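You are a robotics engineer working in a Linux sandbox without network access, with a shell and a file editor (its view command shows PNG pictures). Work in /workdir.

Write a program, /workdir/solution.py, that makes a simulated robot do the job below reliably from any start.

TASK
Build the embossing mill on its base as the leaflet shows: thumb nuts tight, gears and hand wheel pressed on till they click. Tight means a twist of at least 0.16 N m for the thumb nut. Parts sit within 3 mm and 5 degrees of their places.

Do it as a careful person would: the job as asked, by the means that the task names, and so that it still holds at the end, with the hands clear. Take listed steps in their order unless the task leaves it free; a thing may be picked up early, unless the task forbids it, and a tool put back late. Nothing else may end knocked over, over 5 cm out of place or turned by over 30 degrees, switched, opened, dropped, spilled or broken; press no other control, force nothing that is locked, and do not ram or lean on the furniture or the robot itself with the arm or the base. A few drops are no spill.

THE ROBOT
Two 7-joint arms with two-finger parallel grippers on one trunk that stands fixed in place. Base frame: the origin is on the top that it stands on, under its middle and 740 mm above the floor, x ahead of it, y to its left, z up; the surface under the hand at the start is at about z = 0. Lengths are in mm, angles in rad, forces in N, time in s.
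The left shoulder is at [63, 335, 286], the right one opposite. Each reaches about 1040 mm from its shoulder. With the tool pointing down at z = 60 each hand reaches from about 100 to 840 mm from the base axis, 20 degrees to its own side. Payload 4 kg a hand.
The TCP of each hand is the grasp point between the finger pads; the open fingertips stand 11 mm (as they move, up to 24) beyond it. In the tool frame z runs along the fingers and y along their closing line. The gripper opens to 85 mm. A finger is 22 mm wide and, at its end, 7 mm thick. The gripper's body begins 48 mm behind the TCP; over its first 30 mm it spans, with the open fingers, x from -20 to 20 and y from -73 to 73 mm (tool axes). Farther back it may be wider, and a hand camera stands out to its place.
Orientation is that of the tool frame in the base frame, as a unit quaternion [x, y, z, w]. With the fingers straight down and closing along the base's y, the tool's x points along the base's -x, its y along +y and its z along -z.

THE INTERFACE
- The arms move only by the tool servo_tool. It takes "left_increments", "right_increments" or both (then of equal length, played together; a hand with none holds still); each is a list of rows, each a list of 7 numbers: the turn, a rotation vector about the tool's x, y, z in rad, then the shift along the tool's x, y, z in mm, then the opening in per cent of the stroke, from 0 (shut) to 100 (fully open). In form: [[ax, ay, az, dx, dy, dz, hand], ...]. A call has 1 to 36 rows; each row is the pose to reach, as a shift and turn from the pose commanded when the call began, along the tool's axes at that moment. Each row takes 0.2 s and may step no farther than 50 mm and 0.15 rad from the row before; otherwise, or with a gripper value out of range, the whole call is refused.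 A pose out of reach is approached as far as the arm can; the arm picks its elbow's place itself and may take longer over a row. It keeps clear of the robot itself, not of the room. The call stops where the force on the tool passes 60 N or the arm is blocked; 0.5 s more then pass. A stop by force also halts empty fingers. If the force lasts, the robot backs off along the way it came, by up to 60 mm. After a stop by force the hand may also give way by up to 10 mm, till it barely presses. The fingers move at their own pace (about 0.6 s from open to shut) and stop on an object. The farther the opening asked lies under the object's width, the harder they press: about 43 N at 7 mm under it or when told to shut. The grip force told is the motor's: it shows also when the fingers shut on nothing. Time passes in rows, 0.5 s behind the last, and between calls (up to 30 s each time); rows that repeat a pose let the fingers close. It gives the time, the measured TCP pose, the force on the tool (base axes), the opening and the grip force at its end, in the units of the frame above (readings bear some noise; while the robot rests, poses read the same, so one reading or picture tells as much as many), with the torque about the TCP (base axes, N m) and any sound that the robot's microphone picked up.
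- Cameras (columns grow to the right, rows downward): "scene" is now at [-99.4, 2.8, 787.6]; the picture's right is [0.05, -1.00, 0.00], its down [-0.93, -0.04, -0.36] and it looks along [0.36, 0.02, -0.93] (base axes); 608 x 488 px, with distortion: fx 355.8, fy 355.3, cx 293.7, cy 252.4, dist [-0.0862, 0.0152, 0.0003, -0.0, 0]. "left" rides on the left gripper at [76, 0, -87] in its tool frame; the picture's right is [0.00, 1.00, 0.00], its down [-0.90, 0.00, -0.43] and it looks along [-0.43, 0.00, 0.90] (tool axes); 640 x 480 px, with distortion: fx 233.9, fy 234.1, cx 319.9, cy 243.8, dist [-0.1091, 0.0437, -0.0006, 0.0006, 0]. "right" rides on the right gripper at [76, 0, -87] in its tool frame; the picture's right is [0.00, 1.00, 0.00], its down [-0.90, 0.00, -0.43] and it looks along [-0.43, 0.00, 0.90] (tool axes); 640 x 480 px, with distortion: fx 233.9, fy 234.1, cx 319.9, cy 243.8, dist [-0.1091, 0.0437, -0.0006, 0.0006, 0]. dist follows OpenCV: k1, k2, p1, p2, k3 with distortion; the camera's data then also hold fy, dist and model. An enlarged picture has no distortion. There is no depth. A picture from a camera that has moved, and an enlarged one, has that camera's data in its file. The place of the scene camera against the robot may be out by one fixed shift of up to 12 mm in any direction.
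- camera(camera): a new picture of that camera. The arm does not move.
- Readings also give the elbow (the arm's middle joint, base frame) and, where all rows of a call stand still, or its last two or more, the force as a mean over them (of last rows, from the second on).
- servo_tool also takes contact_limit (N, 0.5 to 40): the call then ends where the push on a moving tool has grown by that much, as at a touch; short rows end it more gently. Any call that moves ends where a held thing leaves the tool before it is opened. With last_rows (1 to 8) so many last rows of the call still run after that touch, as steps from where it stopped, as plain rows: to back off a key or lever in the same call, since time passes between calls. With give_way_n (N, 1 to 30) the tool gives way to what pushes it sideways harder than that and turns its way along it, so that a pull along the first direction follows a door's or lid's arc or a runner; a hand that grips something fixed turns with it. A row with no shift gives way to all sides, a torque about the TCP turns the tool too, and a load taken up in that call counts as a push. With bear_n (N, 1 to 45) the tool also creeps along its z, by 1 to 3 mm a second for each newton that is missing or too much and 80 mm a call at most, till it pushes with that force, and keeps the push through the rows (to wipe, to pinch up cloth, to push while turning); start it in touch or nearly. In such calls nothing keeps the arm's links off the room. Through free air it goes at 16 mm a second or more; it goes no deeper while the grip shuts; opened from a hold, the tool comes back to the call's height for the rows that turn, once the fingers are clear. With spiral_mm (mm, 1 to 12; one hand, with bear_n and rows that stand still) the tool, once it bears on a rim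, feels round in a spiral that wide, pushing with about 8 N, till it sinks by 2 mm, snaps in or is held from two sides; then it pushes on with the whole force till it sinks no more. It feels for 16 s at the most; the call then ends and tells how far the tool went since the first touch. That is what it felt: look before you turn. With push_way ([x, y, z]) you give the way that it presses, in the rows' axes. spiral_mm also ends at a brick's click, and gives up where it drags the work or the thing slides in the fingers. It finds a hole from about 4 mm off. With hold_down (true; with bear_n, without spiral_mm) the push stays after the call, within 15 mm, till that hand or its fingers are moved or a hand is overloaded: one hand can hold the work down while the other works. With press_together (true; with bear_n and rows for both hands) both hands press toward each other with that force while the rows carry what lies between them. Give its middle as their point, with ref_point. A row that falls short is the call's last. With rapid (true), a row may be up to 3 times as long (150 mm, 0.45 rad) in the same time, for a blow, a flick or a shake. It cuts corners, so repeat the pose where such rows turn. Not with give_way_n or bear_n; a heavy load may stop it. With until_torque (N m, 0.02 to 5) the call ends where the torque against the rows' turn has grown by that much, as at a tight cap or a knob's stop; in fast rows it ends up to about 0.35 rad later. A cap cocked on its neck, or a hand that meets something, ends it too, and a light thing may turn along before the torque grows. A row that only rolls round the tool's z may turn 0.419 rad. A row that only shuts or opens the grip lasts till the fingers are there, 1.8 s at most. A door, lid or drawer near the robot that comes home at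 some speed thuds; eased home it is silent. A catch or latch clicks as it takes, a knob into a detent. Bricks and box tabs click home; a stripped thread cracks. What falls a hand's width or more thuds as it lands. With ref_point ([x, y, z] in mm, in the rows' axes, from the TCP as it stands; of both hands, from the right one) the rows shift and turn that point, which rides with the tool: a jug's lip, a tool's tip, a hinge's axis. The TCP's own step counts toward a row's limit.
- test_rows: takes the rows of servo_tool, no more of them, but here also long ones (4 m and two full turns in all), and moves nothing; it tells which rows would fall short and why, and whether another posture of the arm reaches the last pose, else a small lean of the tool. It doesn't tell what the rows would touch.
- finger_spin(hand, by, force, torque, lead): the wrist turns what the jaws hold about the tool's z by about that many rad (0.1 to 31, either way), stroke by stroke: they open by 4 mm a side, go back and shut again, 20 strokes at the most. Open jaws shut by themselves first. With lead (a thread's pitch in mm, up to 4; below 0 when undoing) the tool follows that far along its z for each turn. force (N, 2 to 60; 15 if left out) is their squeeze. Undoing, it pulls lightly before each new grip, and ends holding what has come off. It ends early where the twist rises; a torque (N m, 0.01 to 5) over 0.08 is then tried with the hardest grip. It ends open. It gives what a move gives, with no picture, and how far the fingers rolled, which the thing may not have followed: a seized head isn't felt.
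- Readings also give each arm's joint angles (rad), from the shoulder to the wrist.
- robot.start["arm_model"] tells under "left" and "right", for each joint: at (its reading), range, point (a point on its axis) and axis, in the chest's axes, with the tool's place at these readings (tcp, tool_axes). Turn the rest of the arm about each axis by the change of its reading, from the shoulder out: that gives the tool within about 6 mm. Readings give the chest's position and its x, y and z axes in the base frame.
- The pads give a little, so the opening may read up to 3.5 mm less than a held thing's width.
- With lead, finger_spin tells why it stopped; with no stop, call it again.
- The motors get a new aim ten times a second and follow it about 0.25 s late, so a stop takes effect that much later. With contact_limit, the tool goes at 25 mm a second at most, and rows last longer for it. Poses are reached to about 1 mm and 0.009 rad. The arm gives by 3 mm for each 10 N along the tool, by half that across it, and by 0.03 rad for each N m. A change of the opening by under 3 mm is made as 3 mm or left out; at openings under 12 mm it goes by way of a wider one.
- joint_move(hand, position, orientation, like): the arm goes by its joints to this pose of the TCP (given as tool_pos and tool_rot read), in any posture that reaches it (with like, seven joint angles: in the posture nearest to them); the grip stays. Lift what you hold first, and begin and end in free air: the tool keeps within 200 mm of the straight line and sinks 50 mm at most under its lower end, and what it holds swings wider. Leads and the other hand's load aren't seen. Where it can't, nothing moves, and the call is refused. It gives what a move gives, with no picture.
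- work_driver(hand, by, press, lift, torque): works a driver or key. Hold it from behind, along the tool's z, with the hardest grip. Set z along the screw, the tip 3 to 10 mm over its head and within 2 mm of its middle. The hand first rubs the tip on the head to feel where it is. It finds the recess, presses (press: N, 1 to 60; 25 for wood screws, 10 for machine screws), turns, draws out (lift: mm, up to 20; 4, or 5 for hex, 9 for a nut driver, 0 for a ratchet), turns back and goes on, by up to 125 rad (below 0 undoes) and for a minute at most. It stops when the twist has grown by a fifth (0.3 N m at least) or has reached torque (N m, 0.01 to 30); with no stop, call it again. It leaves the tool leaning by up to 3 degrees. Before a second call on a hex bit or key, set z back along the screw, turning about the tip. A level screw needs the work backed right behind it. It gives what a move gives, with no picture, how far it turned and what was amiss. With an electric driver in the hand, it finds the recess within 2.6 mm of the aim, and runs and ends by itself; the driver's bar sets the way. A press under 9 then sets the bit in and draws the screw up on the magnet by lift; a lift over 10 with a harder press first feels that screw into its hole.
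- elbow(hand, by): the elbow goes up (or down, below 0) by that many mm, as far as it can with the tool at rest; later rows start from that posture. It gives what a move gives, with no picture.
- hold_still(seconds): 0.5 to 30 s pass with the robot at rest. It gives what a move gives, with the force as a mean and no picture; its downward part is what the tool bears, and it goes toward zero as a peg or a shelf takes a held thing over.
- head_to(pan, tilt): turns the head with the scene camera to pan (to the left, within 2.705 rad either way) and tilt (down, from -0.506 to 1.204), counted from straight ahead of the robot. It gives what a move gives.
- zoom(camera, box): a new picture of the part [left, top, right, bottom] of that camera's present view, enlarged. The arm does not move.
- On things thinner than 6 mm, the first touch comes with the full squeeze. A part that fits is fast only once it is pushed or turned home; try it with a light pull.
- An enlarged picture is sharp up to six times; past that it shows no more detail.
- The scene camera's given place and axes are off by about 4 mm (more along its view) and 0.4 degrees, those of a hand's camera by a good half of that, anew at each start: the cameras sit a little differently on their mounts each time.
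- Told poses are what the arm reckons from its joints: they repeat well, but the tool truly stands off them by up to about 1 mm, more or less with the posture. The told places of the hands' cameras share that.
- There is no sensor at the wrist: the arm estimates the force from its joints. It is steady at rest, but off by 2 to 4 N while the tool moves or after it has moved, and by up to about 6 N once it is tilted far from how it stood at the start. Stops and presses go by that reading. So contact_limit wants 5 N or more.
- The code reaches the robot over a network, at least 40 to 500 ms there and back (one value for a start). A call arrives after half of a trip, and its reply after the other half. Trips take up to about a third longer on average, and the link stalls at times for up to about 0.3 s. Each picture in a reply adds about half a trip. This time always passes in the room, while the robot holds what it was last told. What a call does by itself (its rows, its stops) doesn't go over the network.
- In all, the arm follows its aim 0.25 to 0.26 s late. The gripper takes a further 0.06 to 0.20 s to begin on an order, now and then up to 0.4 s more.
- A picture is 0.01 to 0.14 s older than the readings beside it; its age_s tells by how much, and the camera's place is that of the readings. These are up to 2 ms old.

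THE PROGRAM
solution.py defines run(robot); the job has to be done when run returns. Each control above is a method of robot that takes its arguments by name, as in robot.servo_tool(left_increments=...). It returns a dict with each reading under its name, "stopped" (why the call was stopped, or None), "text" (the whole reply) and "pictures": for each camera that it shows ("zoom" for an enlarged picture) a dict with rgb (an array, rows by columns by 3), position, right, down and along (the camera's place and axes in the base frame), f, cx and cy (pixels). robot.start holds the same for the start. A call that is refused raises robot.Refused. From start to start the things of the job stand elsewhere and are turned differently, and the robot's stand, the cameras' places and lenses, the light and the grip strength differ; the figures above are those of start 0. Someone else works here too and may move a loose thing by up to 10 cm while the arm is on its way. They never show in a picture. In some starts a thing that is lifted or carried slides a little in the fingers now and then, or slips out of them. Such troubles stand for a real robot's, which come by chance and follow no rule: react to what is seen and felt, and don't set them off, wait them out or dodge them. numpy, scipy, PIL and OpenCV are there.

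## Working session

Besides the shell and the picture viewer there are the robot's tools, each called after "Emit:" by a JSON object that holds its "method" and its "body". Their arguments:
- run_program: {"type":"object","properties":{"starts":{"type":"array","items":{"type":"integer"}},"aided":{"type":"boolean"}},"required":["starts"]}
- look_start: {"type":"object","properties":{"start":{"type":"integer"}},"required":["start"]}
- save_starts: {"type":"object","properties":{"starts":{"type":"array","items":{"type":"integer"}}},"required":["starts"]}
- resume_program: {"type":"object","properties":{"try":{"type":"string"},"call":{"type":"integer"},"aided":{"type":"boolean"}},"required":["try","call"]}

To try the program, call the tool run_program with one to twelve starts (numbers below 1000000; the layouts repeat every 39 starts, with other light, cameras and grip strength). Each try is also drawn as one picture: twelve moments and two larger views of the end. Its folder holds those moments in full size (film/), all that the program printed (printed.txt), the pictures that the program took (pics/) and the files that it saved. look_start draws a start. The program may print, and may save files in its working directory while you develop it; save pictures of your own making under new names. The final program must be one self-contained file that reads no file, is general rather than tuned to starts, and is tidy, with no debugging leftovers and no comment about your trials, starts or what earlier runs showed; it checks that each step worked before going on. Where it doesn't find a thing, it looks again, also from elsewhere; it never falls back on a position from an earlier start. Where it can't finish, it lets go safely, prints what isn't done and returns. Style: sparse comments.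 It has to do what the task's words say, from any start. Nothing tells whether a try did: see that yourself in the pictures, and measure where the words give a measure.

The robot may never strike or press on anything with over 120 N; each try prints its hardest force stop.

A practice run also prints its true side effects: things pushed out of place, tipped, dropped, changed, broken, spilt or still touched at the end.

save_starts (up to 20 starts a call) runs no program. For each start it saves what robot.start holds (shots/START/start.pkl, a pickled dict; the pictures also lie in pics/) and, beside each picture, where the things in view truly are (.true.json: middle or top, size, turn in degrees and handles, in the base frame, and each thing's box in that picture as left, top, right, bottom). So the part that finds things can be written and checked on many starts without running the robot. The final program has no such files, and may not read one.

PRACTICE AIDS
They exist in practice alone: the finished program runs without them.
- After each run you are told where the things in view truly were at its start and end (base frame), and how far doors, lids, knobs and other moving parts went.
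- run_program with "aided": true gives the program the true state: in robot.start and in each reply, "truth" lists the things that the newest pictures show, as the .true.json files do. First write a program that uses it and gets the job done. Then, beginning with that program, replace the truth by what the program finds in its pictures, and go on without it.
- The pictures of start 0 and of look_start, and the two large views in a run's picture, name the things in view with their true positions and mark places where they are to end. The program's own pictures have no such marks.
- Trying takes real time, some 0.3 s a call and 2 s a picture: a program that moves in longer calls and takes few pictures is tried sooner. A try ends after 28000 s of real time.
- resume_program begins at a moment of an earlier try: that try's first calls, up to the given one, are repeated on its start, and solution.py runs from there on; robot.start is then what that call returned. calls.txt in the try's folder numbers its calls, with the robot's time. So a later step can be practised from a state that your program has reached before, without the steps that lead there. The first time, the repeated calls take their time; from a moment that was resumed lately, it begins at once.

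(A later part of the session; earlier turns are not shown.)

```bash
cd /workdir && cat src/70_motion.py src/80_plan.py
```

```text
# ---------------------------------------------------------------- moving and looking

LINK_ROOM, TRAVEL_ROOM, RELEASE_SPARE = 10.0, 15.0, 7.0


class Slipped(Trouble):
    """The held part has left the fingers."""


class Link:
    """The robot, its newest readings and the clicks heard so far."""

    def __init__(self, robot):
        self.robot, self.readings, self.clicks = robot, dict(robot.start), 0

    def __call__(self, control, **arguments):
        try:
            reply = getattr(self.robot, control)(**{k: np.asarray(v).tolist() for k, v in arguments.items()})
        except self.robot.Refused as refusal:
            raise Trouble(f'{control} was refused: {refusal}')
        self.readings.update(reply)
        self.clicks += any(word in str(reply.get('heard')) for word in ('click', 'snap'))
        return reply


class Camera:
    def __init__(self, link, name):
        picture = link.readings['pictures'][name]
        self.link, self.name, self.mount, self.correction = link, name, camera_frame(picture), np.eye(4)
        self.matrix = np.array([[picture['f'], 0, picture['cx']], [0, picture['fy'], picture['cy']], [0, 0, 1]])
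        self.dist, self.size = np.array(picture['dist']), np.array(picture['rgb'].shape[1::-1])

    def view(self, points=None, blockers=(), carrier=np.eye(4)):
        """An enlarged picture that takes in the points as far as it can, or the whole field."""
        lo, hi = np.zeros(2), self.size
        if points is not None:
            local = carry(inv(carrier @ self.mount), points)
            local[:, 2] = np.maximum(local[:, 2], 0.55 * norm(local[:, :2], axis=1))
            pixels = cv2.projectPoints(local, 0 * Z, 0 * Z, self.matrix, self.dist)[0][:, 0]
            lo, hi = np.clip([pixels.min(0), pixels.max(0)], 0, self.size)
            extent = self.size * np.clip(((hi - lo) / self.size).max(), 1 / 6, 1)
            lo = np.clip((lo + hi - extent) / 2, 0, self.size - extent)
            hi = lo + extent
        picture = self.link('zoom', camera=self.name, box=np.r_[lo, hi].astype(int))['pictures']['zoom']
        return View(picture, self.correction, blockers)


def round_about(centre, radius):
    angles = spaced(0, 2 * pi, 0.5)
    return centre + radius * np.c_[np.cos(angles), np.sin(angles), 0 * angles]


def raised(pose, level):
    return shift(0, 0, max(0.0, level - pose[2, 3])) @ pose


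def sweep_room(points, poses, obstacles, limit):
    """The least distance from the obstacles and from the bench top, for points that ride along the poses."""
    cloud = np.vstack([carry(T, points) for T in poses])
    return distances(cloud, obstacles, limit).min(), cloud[:, 2].min()


class Arm:
    def __init__(self, link, side, world):
        start = link.readings
        self.link, self.side, self.world, self.other = link, side, world, None
        self.chain = Chain(start['arm_model'][side], frame(np.array(start['chest axes']).T, start['chest position']))
        self.camera = Camera(link, side)
        self.camera.mount = inv(self.tool) @ self.camera.mount
        self.opening, self.load, self.held, self.parked, self.setbacks = 85.0, None, None, False, []

    def read(self, what):
        return np.array(self.link.readings[f'{self.side}_{what}'])

    @property
    def tool(self):
        return frame(Rotation.from_quat(self.read('tool_rot')).as_matrix(), self.read('tool_pos'))

    @property
    def q(self):
        return self.read('joint angles')

    @property
    def gap(self):
        return float(np.clip(self.read('finger_gap'), 0, 85))

    def bodies(self):
        return [self.chain.column(), *self.chain.links(self.q), (hand_shape(round(self.gap)), self.tool)]

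    def obstacles(self, but=None, whole=True):
        """What this arm has to keep off; unless whole, the other arm is taken to be parked."""
        return self.world.obstacles(but or self.load) + (self.other.bodies() if whole else self.other.chain.stood_up())

    def look(self, points, mill=True):
        blockers = self.bodies() + self.other.bodies() + self.world.mast + self.world.furniture + self.world.built * mill
        return self.camera.view(points, blockers, self.tool)

    def look_round(self, points):
        """Views from here and from up to three places beside."""
        start, views = self.tool, [self.look(points)]
        for k in (0, 2, 4, 1, 3, 5):
            way = line(self.tool, shift(45 * turn(Z * k * pi / 3)[:3, 0]) @ start)
            if len(views) < 4 and self.room(way, self.gap) > TRAVEL_ROOM and self.router().follow(self.q, way) is not None:
                self.play(way, settle=2)
                views.append(self.look(points))
        return views

    def viewpoint(self, target, turned, distance):
        pose = shift(target) @ turned
        return pose @ shift(-self.camera.mount[:3, 3] - distance * unit(Z - 0.25 * X))

    def play(self, poses, opening=None, settle=0, **options):
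        """Runs through the poses; tells whether the last was reached. Only with options may the arm stop early."""
        self.opening, self.parked = self.opening if opening is None else min(opening, 85.0), False
        ahead = list(poses) or [self.tool]
        goal = ahead[-1]
        ahead += [goal] * settle
        while ahead:
            batch, ahead = ahead[:36], ahead[36:]
            steps = [inv(self.tool) @ T for T in batch]
            rows = [np.r_[rotvec(T), T[:3, 3], max(self.opening, 0) / 0.85] for T in steps]
            stopped = self.link('servo_tool', **{f'{self.side}_increments': rows}, **options)['stopped']
            self.check_load()
            if self.load is None and 'left the tool' in str(stopped):
                # What the fingertips only pushed on counts as held, so its parting ends the call.
                rest = batch[int(np.argmin([apart(self.tool, T) + 300 * angle(self.tool, T) for T in batch])):] + ahead
                ahead, stopped = line(self.tool, rest[0]) + rest[1:], None
            elif stopped:
                break
        reached = apart(self.tool, goal) < 4 and angle(self.tool, goal) < 0.04
        if not reached and not options and (stopped or not self.straight(goal, settle=1, contact_limit=20)):
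            raise Trouble(f'the {self.side} arm fell short: {stopped}')
        return reached and not stopped

    def check_load(self):
        if self.load is not None:
            self.load.pose = self.tool @ self.held
            if self.gap < self.opening + 3.5:
                name, self.load = self.load.kind.name, None
                raise Slipped(f'the {name} left the fingers')

    def straight(self, *ends, step=45.0, **options):
        return self.play(line(self.tool, *ends, step=step), **options)

    def grip(self, opening):
        self.play([], opening, contact_limit=40)

    def let_go(self, away):
        self.load = None
        self.grip(self.gap + RELEASE_SPARE)
        self.straight(shift(away) @ self.tool, settle=1)

    def sight_load(self):
        """Finds how the part sits in the fingers, in which it may have slid or turned; tells how well it is seen."""
        kind, tool, found = self.load.kind, self.tool, []
        pose = self.load.pose = tool @ self.held
        view = self.camera.view(self.load.surround(1.3), [(hand_shape(round(self.gap), True), tool)] + self.world.built + self.world.mast, tool)
        pads, sigma = tool @ shift(0, 0, 15), [4, 0.8, 4, 0.006, 0.08, 0.006, 0.1 if kind.round else 1e-4]
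        starts = sorted(itertools.product((0, 6, -6, 12, -12, 18, -18), (0, 7, -6), (0, 0.15, -0.15, 0.32, -0.32)), key=lambda s: norm(np.multiply(s, (1, 1, 45))))
        for tried, (dx, dz, pivot) in enumerate(starts, 1):
            for look in kind.lookalikes if kind.round else HALF_TURN[:1]:
                def poses(x):
                    return [pads @ nudge(x) @ shift(dx, 0, dz) @ turn(Y * pivot) @ inv(pads) @ pose @ look @ turn(Z * x[6])]

                fitted = poses(align([view], kind.detail, poses, sigma, [4.5, 3.5, 3, 2, 1.5, 1, 0.6][2 * (tried == 1):]))[0]
                slide = norm(carry(fitted, kind.shape.mid) - carry(pose, kind.shape.mid)) + 45 * norm(np.cross(fitted[:3, 2], pose[:3, 2]))
                score, share = edge_score(view, kind.detail, fitted)
                found.append((score * min(1, 0.4 + 0.75 * share) - 0.003 * slide, fitted))
            score, best = max(found, key=lambda f: f[0])
            if score > {1: 0.78, 12: 0.7, 45: 0.62}.get(tried, 1):
                break
        if score > 0.4:
            self.load.pose = best
            self.load.orient([view], [self.load])
            self.held = inv(tool) @ self.load.pose
        return score

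    def room(self, poses, gap):
        return min(sweep_room(hand_shape(round(gap)).skin[::3], poses, self.obstacles(whole=False) + [self.chain.column()], 25))

    def press(self, way, force, opening=None, **options):
        """Pushes along the way with the force; tells how far the tool got."""
        start = self.tool
        self.play([start] * 3, opening, bear_n=force, push_way=way @ start[:3, :3], **options)
        return (self.tool - start)[:3, 3] @ way

    def options(self, first, then, obstacles, spare=0.0):
        """Postures at the first pose from which the arm can go straight on through the others, and what each costs."""
        q = self.chain.postures(first)
        if not len(q):
            return q, np.zeros(0)
        track = self.chain.follow(q, line(first, *then, step=60))
        room = self.chain.clearance(track, obstacles).min(1)
        free = (room > LINK_ROOM + spare) & (self.chain.margin(track).min(1) > spare / 150)
        return q[free], self.chain.awkward(track[free, -1]) + np.maximum(45 - room[free], 0) / 40

    def router(self):
        return Router(self, self.gap, self.obstacles(), self.load and (self.load.kind.shape, self.held))

    def travel(self, goal, then=(), opening=None):
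        if opening is not None and abs(opening - self.gap) > 3:
            free = [pose for _, pose in self.router().lifts(self.tool) if self.room([pose], opening) > 5]
            if free and apart(free[0], self.tool) > 1:
                self.straight(free[0])
            self.grip(opening)
        for _ in range(6):
            if self.proceed(self.router().rows(goal, then), line(goal, *then, step=60)):
                return
        raise Trouble(f'the {self.side} elbow keeps straying')

    def proceed(self, rows, after):
        """Runs the rows, a few at a time where a straying elbow could touch something; tells whether the way stayed free."""
        router = self.router()
        while rows:
            track = self.chain.follow(self.q, rows)[0, 1:]
            sure = self.chain.clearance(track, router.obstacles, np.cumsum(self.chain.wander(track))) > 0
            count = len(rows) if sure.all() else max(np.argmin(sure), 2)
            self.play(rows[:count], settle=2 * (count >= len(rows)))
            rows = rows[count:]
            if router.follow(self.q, rows + after, 4) is None:
                return False
        return True

    def park(self):
        """Stands the arm up, above the other one's work and out of the head's view."""
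        inward = -np.sign(self.chain.shoulder[1])
        for bearing, lean in itertools.product((0.0, 0.5 * inward, -0.5 * inward), (-0.1, 0.1)):
            if not self.parked:
                q = np.r_[bearing * self.chain.sign[0], lean, 0, 0.9, 0, 1.2, np.clip(self.q[6], -2.2, 2.2)]
                with contextlib.suppress(Trouble):
                    self.travel(self.chain.fk(q)[0][0])
                    self.parked = True


class Router:
    """Finds rows up, over and down to a goal that keep the hand and the links free and leave the moves after it open."""

    def __init__(self, arm, gap, obstacles, load=None):
        self.arm, self.chain, self.obstacles = arm, arm.chain, obstacles
        self.solid = obstacles + [arm.chain.column()]
        self.hand = self.body = hand_shape(round(gap)).skin[::3]
        if load:
            self.body = np.vstack([self.hand, carry(load[1], load[0].skin[::3])])
        self.least = min(arm.chain.clearance(arm.q, obstacles) - 2, LINK_ROOM)

    def lifts(self, pose, lean=0.0):
        """Poses above this one with the hand in the open, and what each costs; beside a wall the way up leans off it."""
        found, below, inward = [], pose, unit((self.arm.world.mill - pose)[:3, 3] * (1, 1, 0) + 1e-6)
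        least = min(sweep_room(self.hand, [pose], self.solid, 3)[0] - 2, 1)
        for level in [pose[2, 3]] + [z for z in (90, 120, 150, 200, 250, 320, 420) if z > pose[2, 3] + 10]:
            lifted = shift((level - pose[2, 3]) * (Z + lean * inward)) @ pose
            if sweep_room(self.hand, [below] + line(below, lifted, step=20), self.solid, 3)[0] < least:
                break
            room, lowest = sweep_room(self.body, [lifted], self.solid, 20)
            if min(room, lowest) > TRAVEL_ROOM:
                found.append(((level - pose[2, 3]) / 300 + max(70 - lowest, 0) / 25, lifted))
            below = lifted
        return found or ([] if lean else self.lifts(pose, 0.3))

    def landings(self, goal, then, spare=0.0):
        """Cost, posture and pose of the ways to come down to the goal and go on from it."""
        lifts = self.lifts(goal) if sweep_room(self.hand, [goal], self.solid, 3)[0] > 1 else ()
        return [(cost + more, q, end) for cost, end in lifts for q, more in zip(*self.arm.options(end, [goal, *then], self.obstacles, spare))]

    def leg(self, start, q, posture, end=None):
        """Rows that follow the tool as the joints go evenly to the posture; None where the hand would not be free."""
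        steps = np.linspace(q, posture, 25)
        T = self.chain.fk(steps)[0]
        rows = np.r_[0, np.cumsum(np.maximum(apart(T[:-1], T[1:]) / 44, angle(T[:-1], T[1:]) / 0.13) + 1e-6)]
        at = np.linspace(0, rows[-1], 2 * int(rows[-1]) + 3)
        T = self.chain.fk(np.stack([np.interp(at, rows, joint) for joint in steps.T], 1))[0]
        if min(sweep_room(self.body, T[1:-1], self.solid, 20)) > TRAVEL_ROOM - 1:
            return line(start, *T[2:-1:2], T[-1] if end is None else end)

    def follow(self, q, poses, slack=0.0):
        track = self.chain.follow(q, poses)[0]
        if self.chain.clearance(track, self.obstacles).min() > self.least - slack:
            return track[-1]

    def attempts(self, nodes, targets):
        """Pairs of a reached place and a target posture: the direct ones, then ones from ever new places on random detours."""
        def cost(node, target):
            return node[0] + target[0] + 0.3 * np.abs(target[1] - node[1]).max()

        yield from sorted(itertools.product(nodes, targets), key=lambda pair: cost(*pair))[:60]
        rng = np.random.default_rng(0)
        for _ in range(500):
            spent, q, start, rows = min((nodes[i] for i in rng.integers(len(nodes), size=2)), key=lambda n: n[0])
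            toward = rng.uniform(0, 0.7) * (targets[rng.integers(len(targets))][1] - q)
            step = rng.uniform(0.4, 1.2) * rng.normal((0, -0.1, 0, -0.15, 0, 0.1, 0), (0.5, 0.25, 0.5, 0.25, 0.6, 0.5, 0.6))
            leg = self.leg(start, q, np.clip(q + toward + step, self.chain.lo + 0.2, self.chain.hi - 0.2))
            q = self.follow(q, leg) if leg else None
            if q is not None:
                nodes.append((spent + len(leg) / 20, q, leg[-1], rows + leg))
                yield nodes[-1], min(targets, key=lambda target: cost(nodes[-1], target) + rng.uniform(0, 1.5))

    def rows(self, goal, then):
        arm, chain, nodes, targets, found = self.arm, self.chain, [], self.landings(goal, then), []
        if not targets:
            raise Trouble(f'the {arm.side} hand has no room')
        for cost, start in self.lifts(arm.tool):
            q = self.follow(arm.q, line(arm.tool, start))
            if q is not None:
                nodes.append((cost, q, start, line(arm.tool, start)))
        for (spent, q, start, rows), (_, posture, end) in self.attempts(nodes or [(0, arm.q, arm.tool, [])], targets):
            leg = self.leg(start, q, posture, end)
            q = None if leg is None else self.follow(q, leg + line(end, goal) + line(goal, *then, step=60))
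            if q is not None:
                awkward, wanted = chain.awkward(np.array([q, posture]))
                found.append((awkward + (len(rows) + len(leg)) / 40, rows + leg + line(end, goal)))
                if awkward < wanted + 0.6 or len(found) > 5:
                    break
        if not found:
            raise Trouble(f'the {arm.side} arm has no free way')
        return min(found, key=lambda f: f[0])[1]


# ---------------------------------------------------------------- choosing a grasp

TILTS = np.radians([0, 10, -10, 20, -20, 29, -29, 37, -37, 45, -45, 53, -53])
SLIDES, BITES = np.array([0, 3, -3, 6, -6, 9, -9, 15, -15, 22, -22, 30, -30.0]), np.array([19, 14, 10, 6, 2.5])
LOOK_HEIGHT, HOVER, LINK_SPARE = 85.0, 18.0, 4.0
Grasp = collections.namedtuple('Grasp', 'cost pose width')
Plan = collections.namedtuple('Plan', 'cost arm thing grasp pick opening seat twin release')


def grasps(kind, pose, thorough):
    """Tool poses, in the part's own frame, that take it from above as it lies; the soundest first."""
    found, back, centre = [], inv(pose), carry(pose, kind.shape.mid)
    floor = max(0.0, carry(pose, kind.shape.corners)[:, 2].min()) + (1.5 if thorough else kind.bare)
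    for pinch in kind.pinches:
        axis, points = pose[:3, :3] @ pinch.axis, carry(pose, pinch.points)
        if abs(axis[2]) > 0.35:
            continue
        middle, full = points.mean(0), None
        for tilt, y in itertools.product(TILTS, (axis, -axis)):
            z = unit(y * y[2] - Z)
            R = np.c_[np.cross(y, z), y, z] @ turn(Y * tilt)[:3, :3]
            u, _, w = ((points - middle) @ R).T
            under = np.abs(u - SLIDES[:, None]) < 10.6
            first = np.where(under, w, 1e3).min(1)
            lowest = middle[2] + SLIDES * R[2, 0] - 11 * abs(R[2, 0]) - (pinch.width / 2 + 14) * abs(R[2, 1]) - floor
            depth = np.minimum(first[:, None] + BITES, lowest[:, None] / -R[2, 2])
            held = under[:, None] & (w < depth[..., None])
            count = held.sum(-1)
            full = full or count[0, 2]
            mean_u, mean_w = (held @ v / np.maximum(count, 1) for v in (u, w))
            lever = (middle + mean_u[..., None] * R[:, 0] + mean_w[..., None] * R[:, 2] - centre) @ np.cross(y, z)
            cost = abs(tilt) + 1.5 * abs(axis[2]) + np.abs(lever) / 12 + np.abs(mean_u - SLIDES[:, None]) / 20
            cost += np.maximum(8 - (depth - mean_w), 0) / 8 + 1.5 * np.maximum(1 - count / max(full, 1), 0)
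            cost[(count < 0.3 * max(full, 1)) | (depth - mean_w < 1.8) | (np.diff(depth, prepend=np.inf) == 0)] = np.inf
            for i, j in np.argwhere(cost < min(cost.min() + 2.5 - 3 * min(abs(tilt), 0.7) + 9 * thorough, 9)):
                tool = frame(R, middle + SLIDES[i] * R[:, 0] + (depth[i, j] - fingertip(pinch.width)) * R[:, 2])
                found.append(Grasp(cost[i, j], back @ tool, pinch.width))
    return sorted(found, key=lambda g: g.cost)


class Planner:
    """Weighs ways for one arm to bring one thing to one of several places."""

    def __init__(self, arm, thing, thorough=False):
        self.arm, self.thing, self.kind, self.thorough, self.known = arm, thing, thing.kind, thorough, {}
        self.obstacles = arm.obstacles(but=thing, whole=False)
        self.solid = self.obstacles + [arm.chain.column()]

    def remembered(self, function, pose, grain, *more):
        key = function.__name__, np.round(pose[:3] / (0.02, 0.02, 0.02, grain) + 0.013).astype(int).tobytes(), *more
            self.known[key] = function(pose, *more)

    def strain(self, pose, way):
        """The least cost of a posture that brings the tool down to the pose, the last stretch along the way."""
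        before = shift(way) @ pose
        costs = self.arm.options(raised(before, 120 if self.thorough else 200), [before, pose], self.obstacles, LINK_SPARE)[1]
        setbacks = sum(apart(T, pose) < 40 and angle(T, pose) < 0.5 for T in self.arm.setbacks)
        return costs.min(initial=np.inf) + 1.5 * setbacks if setbacks < 3 else np.inf

    def room(self, poses, gap, more=()):
        room, lowest = sweep_room(hand_shape(round(gap)).skin, poses, self.solid + list(more), 8)
        return room if lowest > 0.5 else -1

    def pick(self, grasp):
        """The cost of taking the thing so, and the opening to come with."""
        tool = self.thing.pose @ grasp.pose
        cost = self.remembered(self.strain, tool, 25, (0, 0, LOOK_HEIGHT))
        best = np.inf, None
        if cost == np.inf or hand_shape(round(grasp.width), True).distance(carry(inv(tool), self.thing.points)).min() < -2:
            return best
        for spare in (16, 8, 5) if self.thorough else (16, 8):
            gap = min(grasp.width + spare, 85)
            room = self.room([tool], gap)
            if room > 1.5 and self.room([shift(0, 0, h) @ tool for h in (0, 5, 10, 18)], gap, [self.thing.body]) > 1.5:
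                room = min(room, self.room([shift(0, 0, h) @ tool for h in (10, 22, 36, 55, 80, 110)], gap))
                if room > 1.5:
                    best = min(best, (cost + 0.2 * max(6 - room, 0) + (16 - spare) / 20, gap), key=lambda b: b[0])
                if room >= 6:
                    break
        return best

    def place(self, tool, width, axis, entry, drop):
        """The cost of leaving the thing with this pose of the tool, and how far short of it the fingers have to let go."""
        axis, gap = np.array(axis), width + RELEASE_SPARE
        strain = self.remembered(self.strain, tool, 25, tuple(np.round(axis * (entry + HOVER)))) if tool[2, 2] < 0.05 else np.inf
        if strain == np.inf or self.room([shift(axis * drop) @ tool], gap) < 1:
            return np.inf, None
        release = 0.0
        while (room := self.room([shift(axis * release) @ tool], gap)) < 1:
            release = min(drop, release + max(1.2 - room, 0.7))
        way = [shift(axis * h) @ tool for h in np.r_[np.arange(release + 8, entry, 16), entry + HOVER]]
        if self.room(way + [shift(0, 0, h) @ way[-1] for h in (25, 60, 110)], gap) < 1:
            return np.inf, None
        return strain + 0.06 * release + 0.1 * max(3 - room, 0), release

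    def places(self, grasp, seats, twins, drop):
        """(cost, seat, twin) wherever the hand would come from above and keep off the bench; the cheapest first."""
        tools = (np.array(seats)[:, None] @ np.array(twins) @ grasp.pose).reshape(-1, 4, 4)
        lowest = tools[:, 2, 3] + (tools[:, 2, :3] @ hand_shape(round(grasp.width + RELEASE_SPARE)).corners.T).min(1) + drop
        costs = 0.3 * np.abs(tools[:, 2, 1]) + 0.03 * angle(tools, self.thing.pose @ grasp.pose)
        fit = np.flatnonzero((tools[:, 2, 2] < 0.05) & (np.abs(tools[:, 2, 1]) < 0.75) & (lowest > 0.5))
        return [(costs[i], seats[i // len(twins)], twins[i % len(twins)]) for i in sorted(fit, key=costs.take)]

    def placing(self, grasp, places, entry, drop):
        """The cheapest (cost, seat, twin, release) for a grasp."""
        best = np.inf, None, None, None
        for least, seat, twin in places:
            if least < best[0] - 0.2:
                cost, release = self.remembered(self.place, seat @ twin @ grasp.pose, 0.7, grasp.width, tuple(np.round(seat[:3, 2], 3)), entry, drop)
                best = min(best, (cost + least, seat, twin, release), key=lambda b: b[0])
        return best

    def reachable(self, plan, entry):
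        coming = Router(self.arm, plan.opening, self.obstacles + [self.thing.body])
        going = Router(self.arm, plan.grasp.width, self.obstacles, (self.kind.shape, inv(plan.grasp.pose)))
        over, down = (plan.seat @ shift(0, 0, h) @ plan.twin @ plan.grasp.pose for h in (entry + HOVER, plan.release))
        return coming.landings(shift(0, 0, LOOK_HEIGHT) @ plan.pick, [plan.pick], LINK_SPARE) and going.landings(over, [down], LINK_SPARE)

    def plan(self, seats, twins, entry, drop, bound=np.inf):
        best, now, enough = None, self.arm.tool, np.inf
        for grasp in grasps(self.kind, self.thing.pose, self.thorough):
            if grasp.cost >= min(bound, enough):
                break
            tool = self.thing.pose @ grasp.pose
            cost = grasp.cost + 0.1 * angle(now, tool) * (not self.arm.parked)
            places = self.places(grasp, seats, twins, drop)
            if not places or cost + self.remembered(self.strain, tool, 25, (0, 0, LOOK_HEIGHT)) >= bound:
                continue
            if self.room([tool], min(grasp.width + 6, 85)) < 1:
                continue
            there, *where = self.placing(grasp, places, entry, drop)
            here, opening = self.pick(grasp) if cost + there < bound else (np.inf, None)
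            plan = Plan(cost + there + here, self.arm, self.thing, grasp, tool, opening, *where)
            if plan.cost < bound and self.reachable(plan, entry):
                best, bound, enough = plan, plan.cost, min(enough, grasp.cost + 0.5)
        return best

    def sweeps(self, way, length):
        """(cost, arm, start, end) for the shut fingertips to come down behind the thing and push it along the way."""
        points, middle = self.thing.points, self.thing.middle
        tight = min(distances(points, self.solid, 3).min(), 0) - 1
        if distances(points + np.arange(10, length + 1, 10)[:, None, None] * way, self.solid, 3).min() < tight:
            return
        rear = ((points - middle) @ way)[np.abs((points - middle) @ np.cross(Z, way)) < 16].min()
        for standoff, roll, tilt in itertools.product((16, 26), rolls(Z, 4), (0, 0.5, -0.5)):
            tips = (middle + (rear - standoff) * way) * (1, 1, 0) + Z * (max(points[:, 2].min(), 0) + 3 + 11 * abs(tilt))
            start = shift(tips) @ roll @ upright(np.arctan2(way[1], way[0]), tilt) @ shift(0, 0, -fingertip(0))
            end = shift(way * (length + standoff - 10)) @ start
            down, up = ([shift(0, 0, h) @ T for h in (0, 10, 22, 36, 55, 80, 110)] for T in (start, end))
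            if self.room(down, 0, [self.thing.body]) > 1.5 and self.room(line(start, end, step=10) + up, 0) > 1.5:
                costs = self.arm.options(shift(0, 0, LOOK_HEIGHT) @ start, [start, end], self.obstacles, LINK_SPARE)[1]
                yield from ((cost + abs(tilt) + self.arm.parked, self.arm, start, end) for cost in np.sort(costs)[:1])
```

```bash
cd /workdir && cat src/50_arm.py src/60_world.py
```

```text
# ---------------------------------------------------------------- the robot's build

def fingertip(gap):
    """How far the fingers reach past the TCP at this opening."""
    return np.sqrt(57.5 ** 2 - (gap / 2 - 5.5) ** 2) - 33


@functools.lru_cache(None)
def hand_shape(gap, slim=False):
    """The hand with room to spare or, if slim, only what surely hides a held part from its camera."""
    g, tip = gap / 2, fingertip(gap)
    finger = [(11, (g, g + 7.5), (tip - 38, tip)), (7.5, (g, g + 13.5), (tip - 40, tip - 7)), (14, (g, g + 33), (tip - 60, tip - 40)),
              (19.5, (g if slim else min(g, 7 + g / 3), g + 13), (-80, tip - 43)), (14, (g, g / 2 + 53), (-66, tip - 56))]
    boxes = finger + [(x, (-b, -a), z) for x, (a, b), z in finger]
    if slim:
        return Shape([Solid(*box, edged=False) for box in boxes + [(20, 42, (-95, -60))]])
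    boxes += [(20, 42, (-95, -48)), (14, 69, (-98, -56 - g / 4)), (30, 38, (-95, -79)), ((-58, -30), 20, (-122, -79)),
              ((62, 102), 16, (-120, -89)), ((30, 90), 12, (-122, -104)), ((30, 86), 46, (-172, -141))]
    return Shape([Solid(*box, edged=False) for box in boxes] + [rod(39, (-150, -95), edged=False), rod(47, (-175, -141), edged=False)])


COLUMN = Shape([rod(48, (0, 240), edged=False), rod(66, (230, 335), edged=False), Solid((-72, 0), 44, (0, 90), edged=False)])


def mast(pan):
    T = turn(Z * pan)
    return [(block(47, 47, (0, 100), 2), T), (block((-75, 82), 28, (92, 118)), T), (block((-200, -50), 70, (650, 850)), T),
            strut(carry(T, (-10, 0, 100)), carry(T, (-138, 0, 660)), 32)]


def zyz(R):
    """Both sets of angles about z, y and z that make up each rotation."""
    a = np.c_[np.arctan2(R[:, 1, 2], R[:, 0, 2]), np.arccos(np.clip(R[:, 2, 2], -1, 1)), np.arctan2(R[:, 2, 1], -R[:, 2, 0])]
    return a, a * (1, -1, 1) + (pi, 0, pi)


class Chain:
    """An arm's kinematics; joint angles come in rows."""

    def __init__(self, model, chest):
        self.at, (self.lo, self.hi) = np.array(model['at']), np.array(model['range']).T
        self.point, axis = carry(chest, model['point']), unit(np.array(model['axis'])) @ chest[:3, :3].T
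        self.axis, self.cross = axis, np.array([np.cross(np.eye(3), a) for a in axis])
        self.tool = chest @ frame(Rotation.from_matrix(np.array(model['tool_axes']).T).as_matrix(), model['tcp'])
        upright, P, A = (a[0] for a in self.fk(np.zeros(7)))
        self.upright, self.sign = upright[:3, :3], np.sign(A.sum(1))
        self.shoulder = np.r_[P[0, :2], P[1, 2]]
        self.upper, self.fore, self.hand = P[3, 2] - P[1, 2], P[5, 2] - P[3, 2], upright[2, 3] - P[5, 2]

    def fk(self, q):
        q = np.atleast_2d(q) - self.at
        steps = np.eye(3) + np.sin(q)[..., None, None] * self.cross + (1 - np.cos(q))[..., None, None] * (self.cross @ self.cross)
        R, t, P, A = np.eye(3), 0, np.empty((len(q), 7, 3)), np.empty((len(q), 7, 3))
        for i in range(7):
            P[:, i], A[:, i] = R @ self.point[i] + t, R @ self.axis[i]
            R = R @ steps[:, i]
            t = P[:, i] - R @ self.point[i]
        T = np.tile(np.eye(4), (len(q), 1, 1))
        T[:, :3, :3], T[:, :3, 3] = R, t
        return T @ self.tool, P, A

    def reach(self, q, goal, steps=2):
        """The nearest joint angles for the goal, which is how the arm itself follows a row, and the miss that is left."""
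        for k in range(steps + 1):
            T, P, A = self.fk(q)
            R = goal[:3, :3] @ T[:, :3, :3].transpose(0, 2, 1)
            miss = np.hstack([(goal[:3, 3] - T[:, :3, 3]) / 300, (R[:, [2, 0, 1], [1, 2, 0]] - R[:, [1, 2, 0], [2, 0, 1]]) / 2])
            if k == steps:
                return q, 300 * norm(miss, axis=1)
            arms, i, j = (T[:, None, :3, 3] - P) / 300, [1, 2, 0], [2, 0, 1]
            J = np.concatenate([A[..., i] * arms[..., j] - A[..., j] * arms[..., i], A], 2)
            step = (J @ np.linalg.solve(J.transpose(0, 2, 1) @ J + 1e-4 * np.eye(6), miss[..., None]))[..., 0]
            q = q + step * np.minimum(1, 0.5 / (np.abs(step).max(1, keepdims=True) + 1e-9))

    def follow(self, q, poses):
        """Joint angles along the poses, for each of the first postures; nan from where the arm cannot follow."""
        track = [np.atleast_2d(q)]
        alive, least = np.ones(len(track[0]), bool), np.minimum(self.margin(track[0]) - 0.02, 0)
        for pose in poses:
            q = np.full_like(track[0], np.nan)
            if alive.any():
                ahead, miss = self.reach(track[-1][alive], pose)
                good = (miss < 1.5) & (self.margin(ahead) > least[alive]) & (np.abs(ahead - track[-1][alive]).max(1) < 0.6)
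                alive[alive] = good
                q[alive] = ahead[good]
            track.append(q)
        return np.stack(track, 1)

    def margin(self, q):
        """How far the joints may still turn before they come near a stop or stretch the arm."""
        return np.minimum(np.minimum(q - self.lo, self.hi - q).min(-1) - 0.05, q[..., 3] - 0.3)

    def postures(self, goal):
        """Joint angles for the goal with the elbow up or swung aside."""
        wrist = goal[:3, 3] - self.hand * goal[:3, 2] - self.shoulder
        bend = (wrist @ wrist - self.upper ** 2 - self.fore ** 2) / (2 * self.upper * self.fore)
        if not np.cos(self.hi[3]) < bend < 0.97:
            return np.zeros((0, 7))
        bend = np.arccos(bend)
        lean = np.arctan2(norm(wrist[:2]), wrist[2]) - np.arctan2(self.fore * np.sin(bend), self.upper + self.fore * np.cos(bend))
        swings = np.array([0, 0.2, -0.2, 0.45, -0.45, 0.75, -0.75, 1.1, -1.1])
        upper = Rotation.from_rotvec(np.outer(swings, unit(wrist))) * Rotation.from_euler('ZY', [np.arctan2(wrist[1], wrist[0]), lean])
        fore = (upper * Rotation.from_rotvec(Y * bend)).inv().as_matrix() @ goal[:3, :3] @ self.upright.T
        q = np.vstack([np.c_[a, np.full(len(a), bend), b] for a in zyz(upper.as_matrix()) for b in zyz(fore)]) * self.sign
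        q = (q + pi) % (2 * pi) - pi
        q, miss = self.reach(q[(np.abs(q[:, 2]) < 2.2) & (np.abs(q[:, 4]) < 2.2)], goal)
        return q[(miss < 1) & (self.margin(q) > 0)]

    def wander(self, q):
        """How far the elbow may stray in one row: near a joint's stop the arm swings it as it sees fit."""
        margin = np.delete(np.minimum(q - self.lo, self.hi - q), 3, -1).min(-1)
        return 2 + 20 * np.clip((0.45 - np.nan_to_num(margin)) / 0.15, 0, 1)

    def clearance(self, q, obstacles, stray=None):
        """The room that is left round the links, up to 48 mm, for joint angles of any shape."""
        T, P, _ = self.fk(np.nan_to_num(q.reshape(-1, 7)))
        joints = np.stack([P[:, 1], P[:, 3], P[:, 5], P[:, 6]], 1)
        along = np.r_[np.linspace(0.4, 1, 5), np.linspace(1.15, 2, 7), np.linspace(2.3, 2.9, 3)]
        link, part = np.minimum(along.astype(int), 2), (along - np.minimum(along.astype(int), 2))[:, None]
        points = joints[:, link] * (1 - part) + joints[:, link + 1] * part
        stray = 0.6 * (self.wander(q) - 2) if stray is None else stray
        radius = np.where(along == 1, 62, 50) + np.outer(stray, np.maximum(1 - np.abs(along - 1), 0))
        room = (np.minimum(distances(points, obstacles, radius.max() + 48), points[..., 2]) - radius).min(1)
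        own = norm(points[:, 7:] - np.clip(points[:, 7:], self.shoulder * (1, 1, 0), self.shoulder), axis=2).min(1) - 105
        return np.where(np.isnan(q[..., 0]), -np.inf, np.minimum(np.minimum(room, own), 48).reshape(q.shape[:-1]))

    def swing(self, q):
        """How far the elbow is swung from its highest place."""
        P = self.fk(q)[1]
        along = P[:, 5] - P[:, 1]
        return np.arccos(np.clip((unit(np.cross(along, P[:, 3] - P[:, 1])) * unit(np.cross(along, Z))).sum(1), -1, 1))

    def awkward(self, q):
        return self.swing(q) + np.maximum(np.abs(q) - (2.5, 1.8, 1.5, 2.35, 1.3, 1.85, 2.3), 0) @ (1, 1, 0.5, 2, 1, 2, 1)

    def column(self):
        return COLUMN, shift(self.shoulder * (1, 1, 0))

    def stood_up(self):
        return [self.column(), strut(self.shoulder, self.shoulder + (-45, 0, 470), 60)]

    def links(self, q):
        P = self.fk(q)[1][0]
        return [strut(P[1], P[3] + 45 * unit(P[3] - P[1]), 58), strut(P[3], P[5] + 40 * unit(P[5] - P[3]), 52), strut(P[5], P[6], 47)]


def line(start, *ends, step=48.0):
    """Poses along straight moves from start through the ends, as rows may take them."""
    poses = []
    for end in ends:
        n = max(apart(start, end) / step, angle(start, end) / 0.14)
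        n = int(np.ceil(n - 1e-4))
        poses += [between(start, end, k / n) for k in range(1, n + 1)]
        start = end
    return poses


def upright(yaw, tilt=0.0):
    """The tool pointing down, its fingers swung by tilt to the camera's side."""
    return turn(Z * yaw) @ turn(Y * (pi + tilt))


# ---------------------------------------------------------------- what stands where

class Thing:
    def __init__(self, kind, pose, eye=None):
        self.kind, self.pose, self.eye = kind, pose, eye
        self.seat, self.score, self.sure = None, 0.0, 5.0

    @property
    def body(self):
        return self.kind.shape, self.pose

    @property
    def middle(self):
        return carry(self.pose, self.kind.shape.mid)

    @property
    def points(self):
        return carry(self.pose, self.kind.shape.skin)

    def surround(self, scale):
        return self.middle + scale * (carry(self.pose, self.kind.shape.corners) - self.middle)

    def overlap(self, bodies):
        return -distances(np.vstack([self.points, self.middle]), bodies, 1).min()

    def same_as(self, other):
        return np.abs(distances(self.points[::7], [other.body], 9)).mean() < 1.5

    def in_line_with(self, other):
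        """The share of this thing's picture that the other one covers, in front of it or behind."""
        beyond = self.eye + 2 * (self.points[::5] - self.eye)
        return other.kind.shape.hides(carry(inv(other.pose), beyond), carry(inv(other.pose), self.eye), 0).mean()

    def orient(self, views, earlier, upset=True):
        """Of the poses that look alike but for the part's mark, takes the one in which that shows, and showed earlier."""
        mark = self.kind.mark
        poses = [T for T in self.pose @ mark.mistakes if upset or not self.kind.rest_of(T)] if mark else []
        if len(poses) > 1:
            votes = [sum(mark.shown(view, T) for view in views) +
                     sum(t.sure for t in earlier if (T[:3, :3] @ mark.axis) @ t.pose[:3, :3] @ mark.axis > 0.7) for T in poses]
            votes[0] += 0.2
            self.pose, self.sure = poses[int(np.argmax(votes))], min(np.ptp(sorted(votes)[-2:]), 6)


def lying(views, kind, pose, spread, others=()):
    """The pose of a thing on the bench, moved onto its edges."""
    reaches = [r for r in (6, 4, 2.5) if r <= spread] + [2, 1.5, 1, 0.7]
    return fit_pose(views, kind.shape, pose, [spread, spread, 0.6, 0.003, 0.003, 0.15], reaches, others=others)


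def leaning(views, kind, pose):
    """The same for a thing that may be tilted or propped up."""
    pose = fit_pose(views, kind.shape, pose, [3, 3, 4, 0.1, 0.1, 0.1], [5, 4, 3, 2.5, 2, 1.5, 1, 0.7])
    sunk = -carry(pose, kind.shape.corners)[:, 2].min()
    return lying(views, kind, shift(0, 0, sunk) @ pose, 2) if sunk > 2 else pose


def base_in(view, guess):
    """The base's pose by one view alone, and how well it fits; the search widens while that is poor."""
    found = []
    for radius, count in ((0, 1), (7, 4), (14, 8), (22, 12)):
        for T in rolls(Z, count):
            pose = fit_pose([view], BASE.shape, guess @ shift(radius * T[:3, 0]), [10, 10, 4, 0.008, 0.008, 0.02], [9, 7, 5, 4, 3, 2, 1.5, 1, 0.6])
            found.append((edge_score(view, BASE.shape, pose)[0], pose))
        score, pose = max(found, key=lambda f: f[0])
        if radius and score > 0.55:
            break
    return score, pose


def hand_eye(views, mill):
    """The correction of the camera's seat and the base's pose that bring the views to agree, if three of them do."""
    start = shift(*mill[:2, 3], 0) @ turn(Z * rotvec(mill)[2])
    sigma = np.array([12, 12, 0.4, 0.001, 0.001, 0.03, 3, 3, 4, 0.006, 0.006, 0.006])

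    def expected(view, x):
        return view.told @ inv(nudge(x[6:])) @ inv(view.told) @ start @ nudge(x[:6])

    def miss(view, pose, x):
        local, change = carry(inv(view.told) @ pose, 40 * Z), inv(view.told) @ pose @ inv(expected(view, x)) @ view.told
        return np.r_[(carry(change, local) - local) / (0.6, 0.6, 0.8), rotvec(change) / 0.002]

    seen = [(view, *base_in(view, start)) for view in views]
    good = [(view, pose) for view, score, pose in seen if score > max(0.45, 0.8 * max(s[1] for s in seen))]
    x = sigma * least_squares(lambda u: np.concatenate([u] + [miss(*g, u * sigma) for g in good]), 0 * sigma, loss='soft_l1', f_scale=2).x
    if sum(np.abs(miss(*g, x)).max() < 4 for g in good) >= 3:
        return nudge(x[6:]), start @ nudge(x[:6])


class World:
    def __init__(self, pan):
        self.mast, self.room, self.furniture, self.things, self.memory, self.upset = mast(pan), [], [], [], [], set()
        self.mill, self.bench = np.eye(4), np.array([[0, -420], [580, 420]])

    def over_bench(self, points, margin=0.0):
        local = carry(inv(self.mill), points)[..., :2]
        return ((local > self.bench[0] + margin) & (local < self.bench[1] - margin)).all(-1)

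    @property
    def loose(self):
        return [t for t in self.things if t.seat is None]

    @property
    def built(self):
        return [(BASE.shape, self.mill)] + [t.body for t in self.things if t.seat is not None]

    @property
    def fixed(self):
        return self.furniture + self.mast[:1] + self.built

    def spots(self, step, margin):
        return carry(self.mill, [(x, y, 10) for x in spaced(*self.bench[:, 0] + (margin, -margin), step)
                                 for y in spaced(*self.bench[:, 1] + (margin, -margin), step)])

    def known(self, kind):
        return [t for t in self.loose if t.kind is kind]

    def forget(self, thing):
        self.things = [t for t in self.things if t is not thing]

    def wanted(self, kind):
        return sum(len(seats) for k, seats in STEPS if k is kind) - sum(t.kind is kind and t.seat is not None for t in self.things)

    def obstacles(self, but=None):
        return self.room + self.mast + self.furniture + [(BASE.shape, self.mill)] + [t.body for t in self.things if t is not but]

    def base_shown(self, view):
        colours = Colours(view, self.over_bench)
        found = []
        for _, pose in colours.matches(BASE, np.eye(4), 300 * X, 500)[:4]:
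            pose = fit_pose([view], BASE.shape, pose, [8, 8, 8, 0.005, 0.005, 0.1], [8, 6, 4, 3, 2])
            found.append((colours.score(BASE, pose)[0] + 2 * edge_score(view, BASE.shape, pose)[0], pose))
        score, pose = max(found, key=lambda f: f[0], default=(0, None))
        return pose if score > 1.7 else None

    def face_triangle(self, views):
        patch = (TRIANGLE + TRIANGLE.mean(0)) / 2
        redness = [max(shades(v.sample(v.project(carry(self.mill @ T, patch))[None]))[..., 1].mean() for v in views) for T in HALF_TURN]
        self.mill = self.mill @ HALF_TURN[int(np.argmax(redness))]

    def find_room(self, view):
        """The bench's edges, the walls behind it and beside the gears, and the leaflet that leans behind the mill."""
        self.bench = np.array([[-500, -900], [700, 900]])
        known = Colours(view, self.over_bench).free(0)
        bare = Colours(view, functools.partial(self.over_bench, margin=330)).fits['bench'] * known
        blue = cv2.erode(np.uint8(bare > 0.8), np.ones((3, 3), np.uint8))
        _, labels, stats, _ = cv2.connectedComponentsWithStats(blue)
        rows, columns = np.nonzero(np.isin(labels, 1 + np.flatnonzero(stats[1:, 4] > 0.15 * stats[1:, 4].max())))
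        spots = carry(inv(self.mill), view.ground(np.c_[columns, rows], self.mill[2, 3]))[:, :2]
        (front, right), (back, left) = np.percentile(spots, [0.15, 99.85], axis=0) + [[-5], [5]]
        # Glare can bleach the end that no wall shades.
        self.set_room(np.array([[front, right], [back, max(left, -right - 10)]]))
        rim = np.array([(0, y, 0) for y in spaced(-205, 205, 10)] + [(0, y, z) for y in (-210, 210) for z in spaced(5, 125, 6)])
        out = np.where(rim[:, 2:] == 0, -Z, np.sign(rim[:, 1:2]) * Y)
        bare += 0.5 * (1 - known)

        def contrast(T):
            pixels = np.float32(view.project(carry(T, [rim + 6 * out, rim - 6 * out])))
            return np.subtract(*cv2.remap(bare, pixels, None, cv2.INTER_LINEAR).mean(1))

        places = [self.mill @ shift(x, y, 0) @ turn(Y * pi / 6) for x in range(200, 320, 4) for y in range(-160, 161, 4)]
        self.furniture = [(LEAFLET, max(places, key=contrast))]

    def set_room(self, bench):
        self.bench = (front, right), (back, left) = bench
        walls = [((back, back + 500), 2000, 2000), (2000, (right - 500, right), 2000)]
        next_bench = [((200, back), (left + 40, 2000), (0, 290)), ((front, back), (left + 20, 2000), (0, 60))]
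        self.room = [(block(*bounds), self.mill) for bounds in walls + next_bench]

    def guesses(self, colours, kind, near, reach):
        """Poses worth a closer fit."""
        return [pose for pose in self.placings(colours, kind, near, reach) if norm((carry(pose, kind.shape.mid) - near)[:2]) < reach
                and np.greater(colours.score(kind, pose), (0.15, 0.3)).all()]

    def placings(self, colours, kind, near, reach):
        """Where the part's colour shows, and where it was before; a kind that has been upset may lie any way up."""
        ways = None if kind in self.upset else 1
        for rest, level in itertools.product(kind.rests[:ways], kind.levels[:ways]):
            for _, pose in colours.matches(kind, shift(0, 0, level) @ rest, near, reach)[:self.wanted(kind) + 2]:
                middle = shift(carry(pose, kind.shape.mid))
                yield from [middle @ T @ inv(middle) @ pose for T in HALF_TURN] if kind.rest_of(rest) else [pose @ T for T in kind.lookalikes]
        for thing in self.known(kind):
            errors = np.array(kind.levels) - carry(thing.pose, kind.shape.corners)[:, 2].min()
            yield from (shift(0, 0, min(errors, key=abs) * (np.abs(errors).min() < 3)) @ thing.pose @ T for T in kind.lookalikes)

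    def appraise(self, colours, views, kind, pose):
        """The thing at this pose, if it is clear enough; less will do where more than one viewpoint agrees."""
        thing = Thing(kind, pose, views[0].eye)
        earlier = [t for t in self.memory if t.kind is kind and norm(t.middle - thing.middle) < 0.35 * kind.shape.radius]
        thing.orient(views, earlier[-1:], kind in self.upset)
        pose = thing.pose
        (colour, share), edges = colours.score(kind, pose), np.mean([edge_score(view, *thing.body)[0] for view in views])
        lowest, upended = thing.points[:, 2].min(), kind.rest_of(pose) > 0
        flat = max((rest @ T)[2, :3] @ pose[2, :3] for rest in kind.rests for T in kind.twins) > 0.9998 and lowest < kind.levels[0] + 4
        thing.score = (colour + edges) * min(1, 0.4 + 0.7 * share) - 0.12 * (not flat) / len(views) - 0.03 * upended + 0.05 * min(lowest + 1, 0)
        if min(colour, edges) < 0.3 or lowest < -4 or thing.overlap(self.fixed) > 4.4:
            return None
        if len(views) > 1:
            return thing if edges > 0.42 else None
        if any(thing.same_as(t) and norm(t.eye - thing.eye) > 30 for t in self.known(kind)):
            return thing if thing.score > 0.7 else None
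        return thing if thing.score > (1.1 if upended or not flat else 0.85) and lowest < kind.levels[0] + 4 else None

    def candidates(self, colours, near, reach):
        views = [colours.view]
        for kind in (k for k, _ in STEPS if self.wanted(k)):
            for guess in self.guesses(colours, kind, near, reach):
                pose = lying(views, kind, guess, 4)
                yield self.appraise(colours, views, kind, pose)
                if kind in self.upset and reach < 300:
                    yield self.appraise(colours, views, kind, leaning(views, kind, pose))

    def accept(self, found, stale):
        """Takes in the best of the things that were found, as far as they go together."""
        seen = []
        for thing in sorted(filter(None, found), key=lambda t: -t.score):
            room = sum(t.kind is thing.kind for t in seen) < self.wanted(thing.kind)
            if room and thing.overlap([t.body for t in seen]) < 3 and all(thing.in_line_with(t) < 0.6 for t in seen):
                seen.append(thing)
        keep = [t for t in self.things if t.seat is not None or (t not in stale and t.overlap([s.body for s in seen]) < 3)]
        self.things, self.memory = keep + seen, self.memory + seen
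        return seen

    def update(self, views, near, reach):
        """Takes in the loose things that the views show within reach of a place."""
        found, stale = [], []
        for view in views:
            colours = Colours(view, functools.partial(self.over_bench, margin=8))
            found += self.candidates(colours, near, reach)
            stale += [t for t in self.loose if norm((t.middle - near)[:2]) < reach - 10 and colours.score(t.kind, t.pose)[1] > 0.7]
        return self.accept(found, stale)

    def trace(self, views, kind, near, reach):
        """Takes in the things of a kind, however they lean or perch, from views that were taken side by side."""
        view, colours = views[0], Colours(views[0], self.over_bench)
        others = [t.body for t in self.loose if t.kind is not kind and t.score > 1.15] + self.fixed + view.blockers
        points, pixels = relief(views)
        coloured = cv2.dilate(colours.fits[kind.colour], np.ones((5, 5)))[pixels[:, 1], pixels[:, 0]] > 0.5
        points = points[coloured & (points[:, 2] > 5) & self.over_bench(points)]
        points = points[distances(points, others, 4) > 3.5]
        guesses = self.guesses(colours, kind, near, reach)
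        starts = [shift(unit(view.eye - pose[:3, 3]) * 8) @ pose for pose in guesses]
        for cluster, middle in itertools.islice(clusters(points, kind.shape.radius), self.wanted(kind) + 2):
            tried = []
            for pose in wrap(kind.shape, cluster, middle - 5 * Z):
                thing = Thing(kind, pose)
                if len(tried) < 8 and thing.points[:, 2].min() > -7 and not any(map(thing.same_as, tried)) and thing.overlap(others) < 9:
                    tried.append(thing)
            starts += [t.pose @ T for t in tried for T in kind.lookalikes[:1 if kind.round else 2]]
        poses = [lying(views, kind, pose, 4) for pose in guesses] + [leaning(views, kind, pose) for pose in starts]
        found = [t for t in (self.appraise(colours, views, kind, pose) for pose in poses) if t and t.overlap(others) < 6]
        return self.accept(found, [t for t in self.known(kind) if any(t.in_line_with(other) > 0.3 for other in found)])
```

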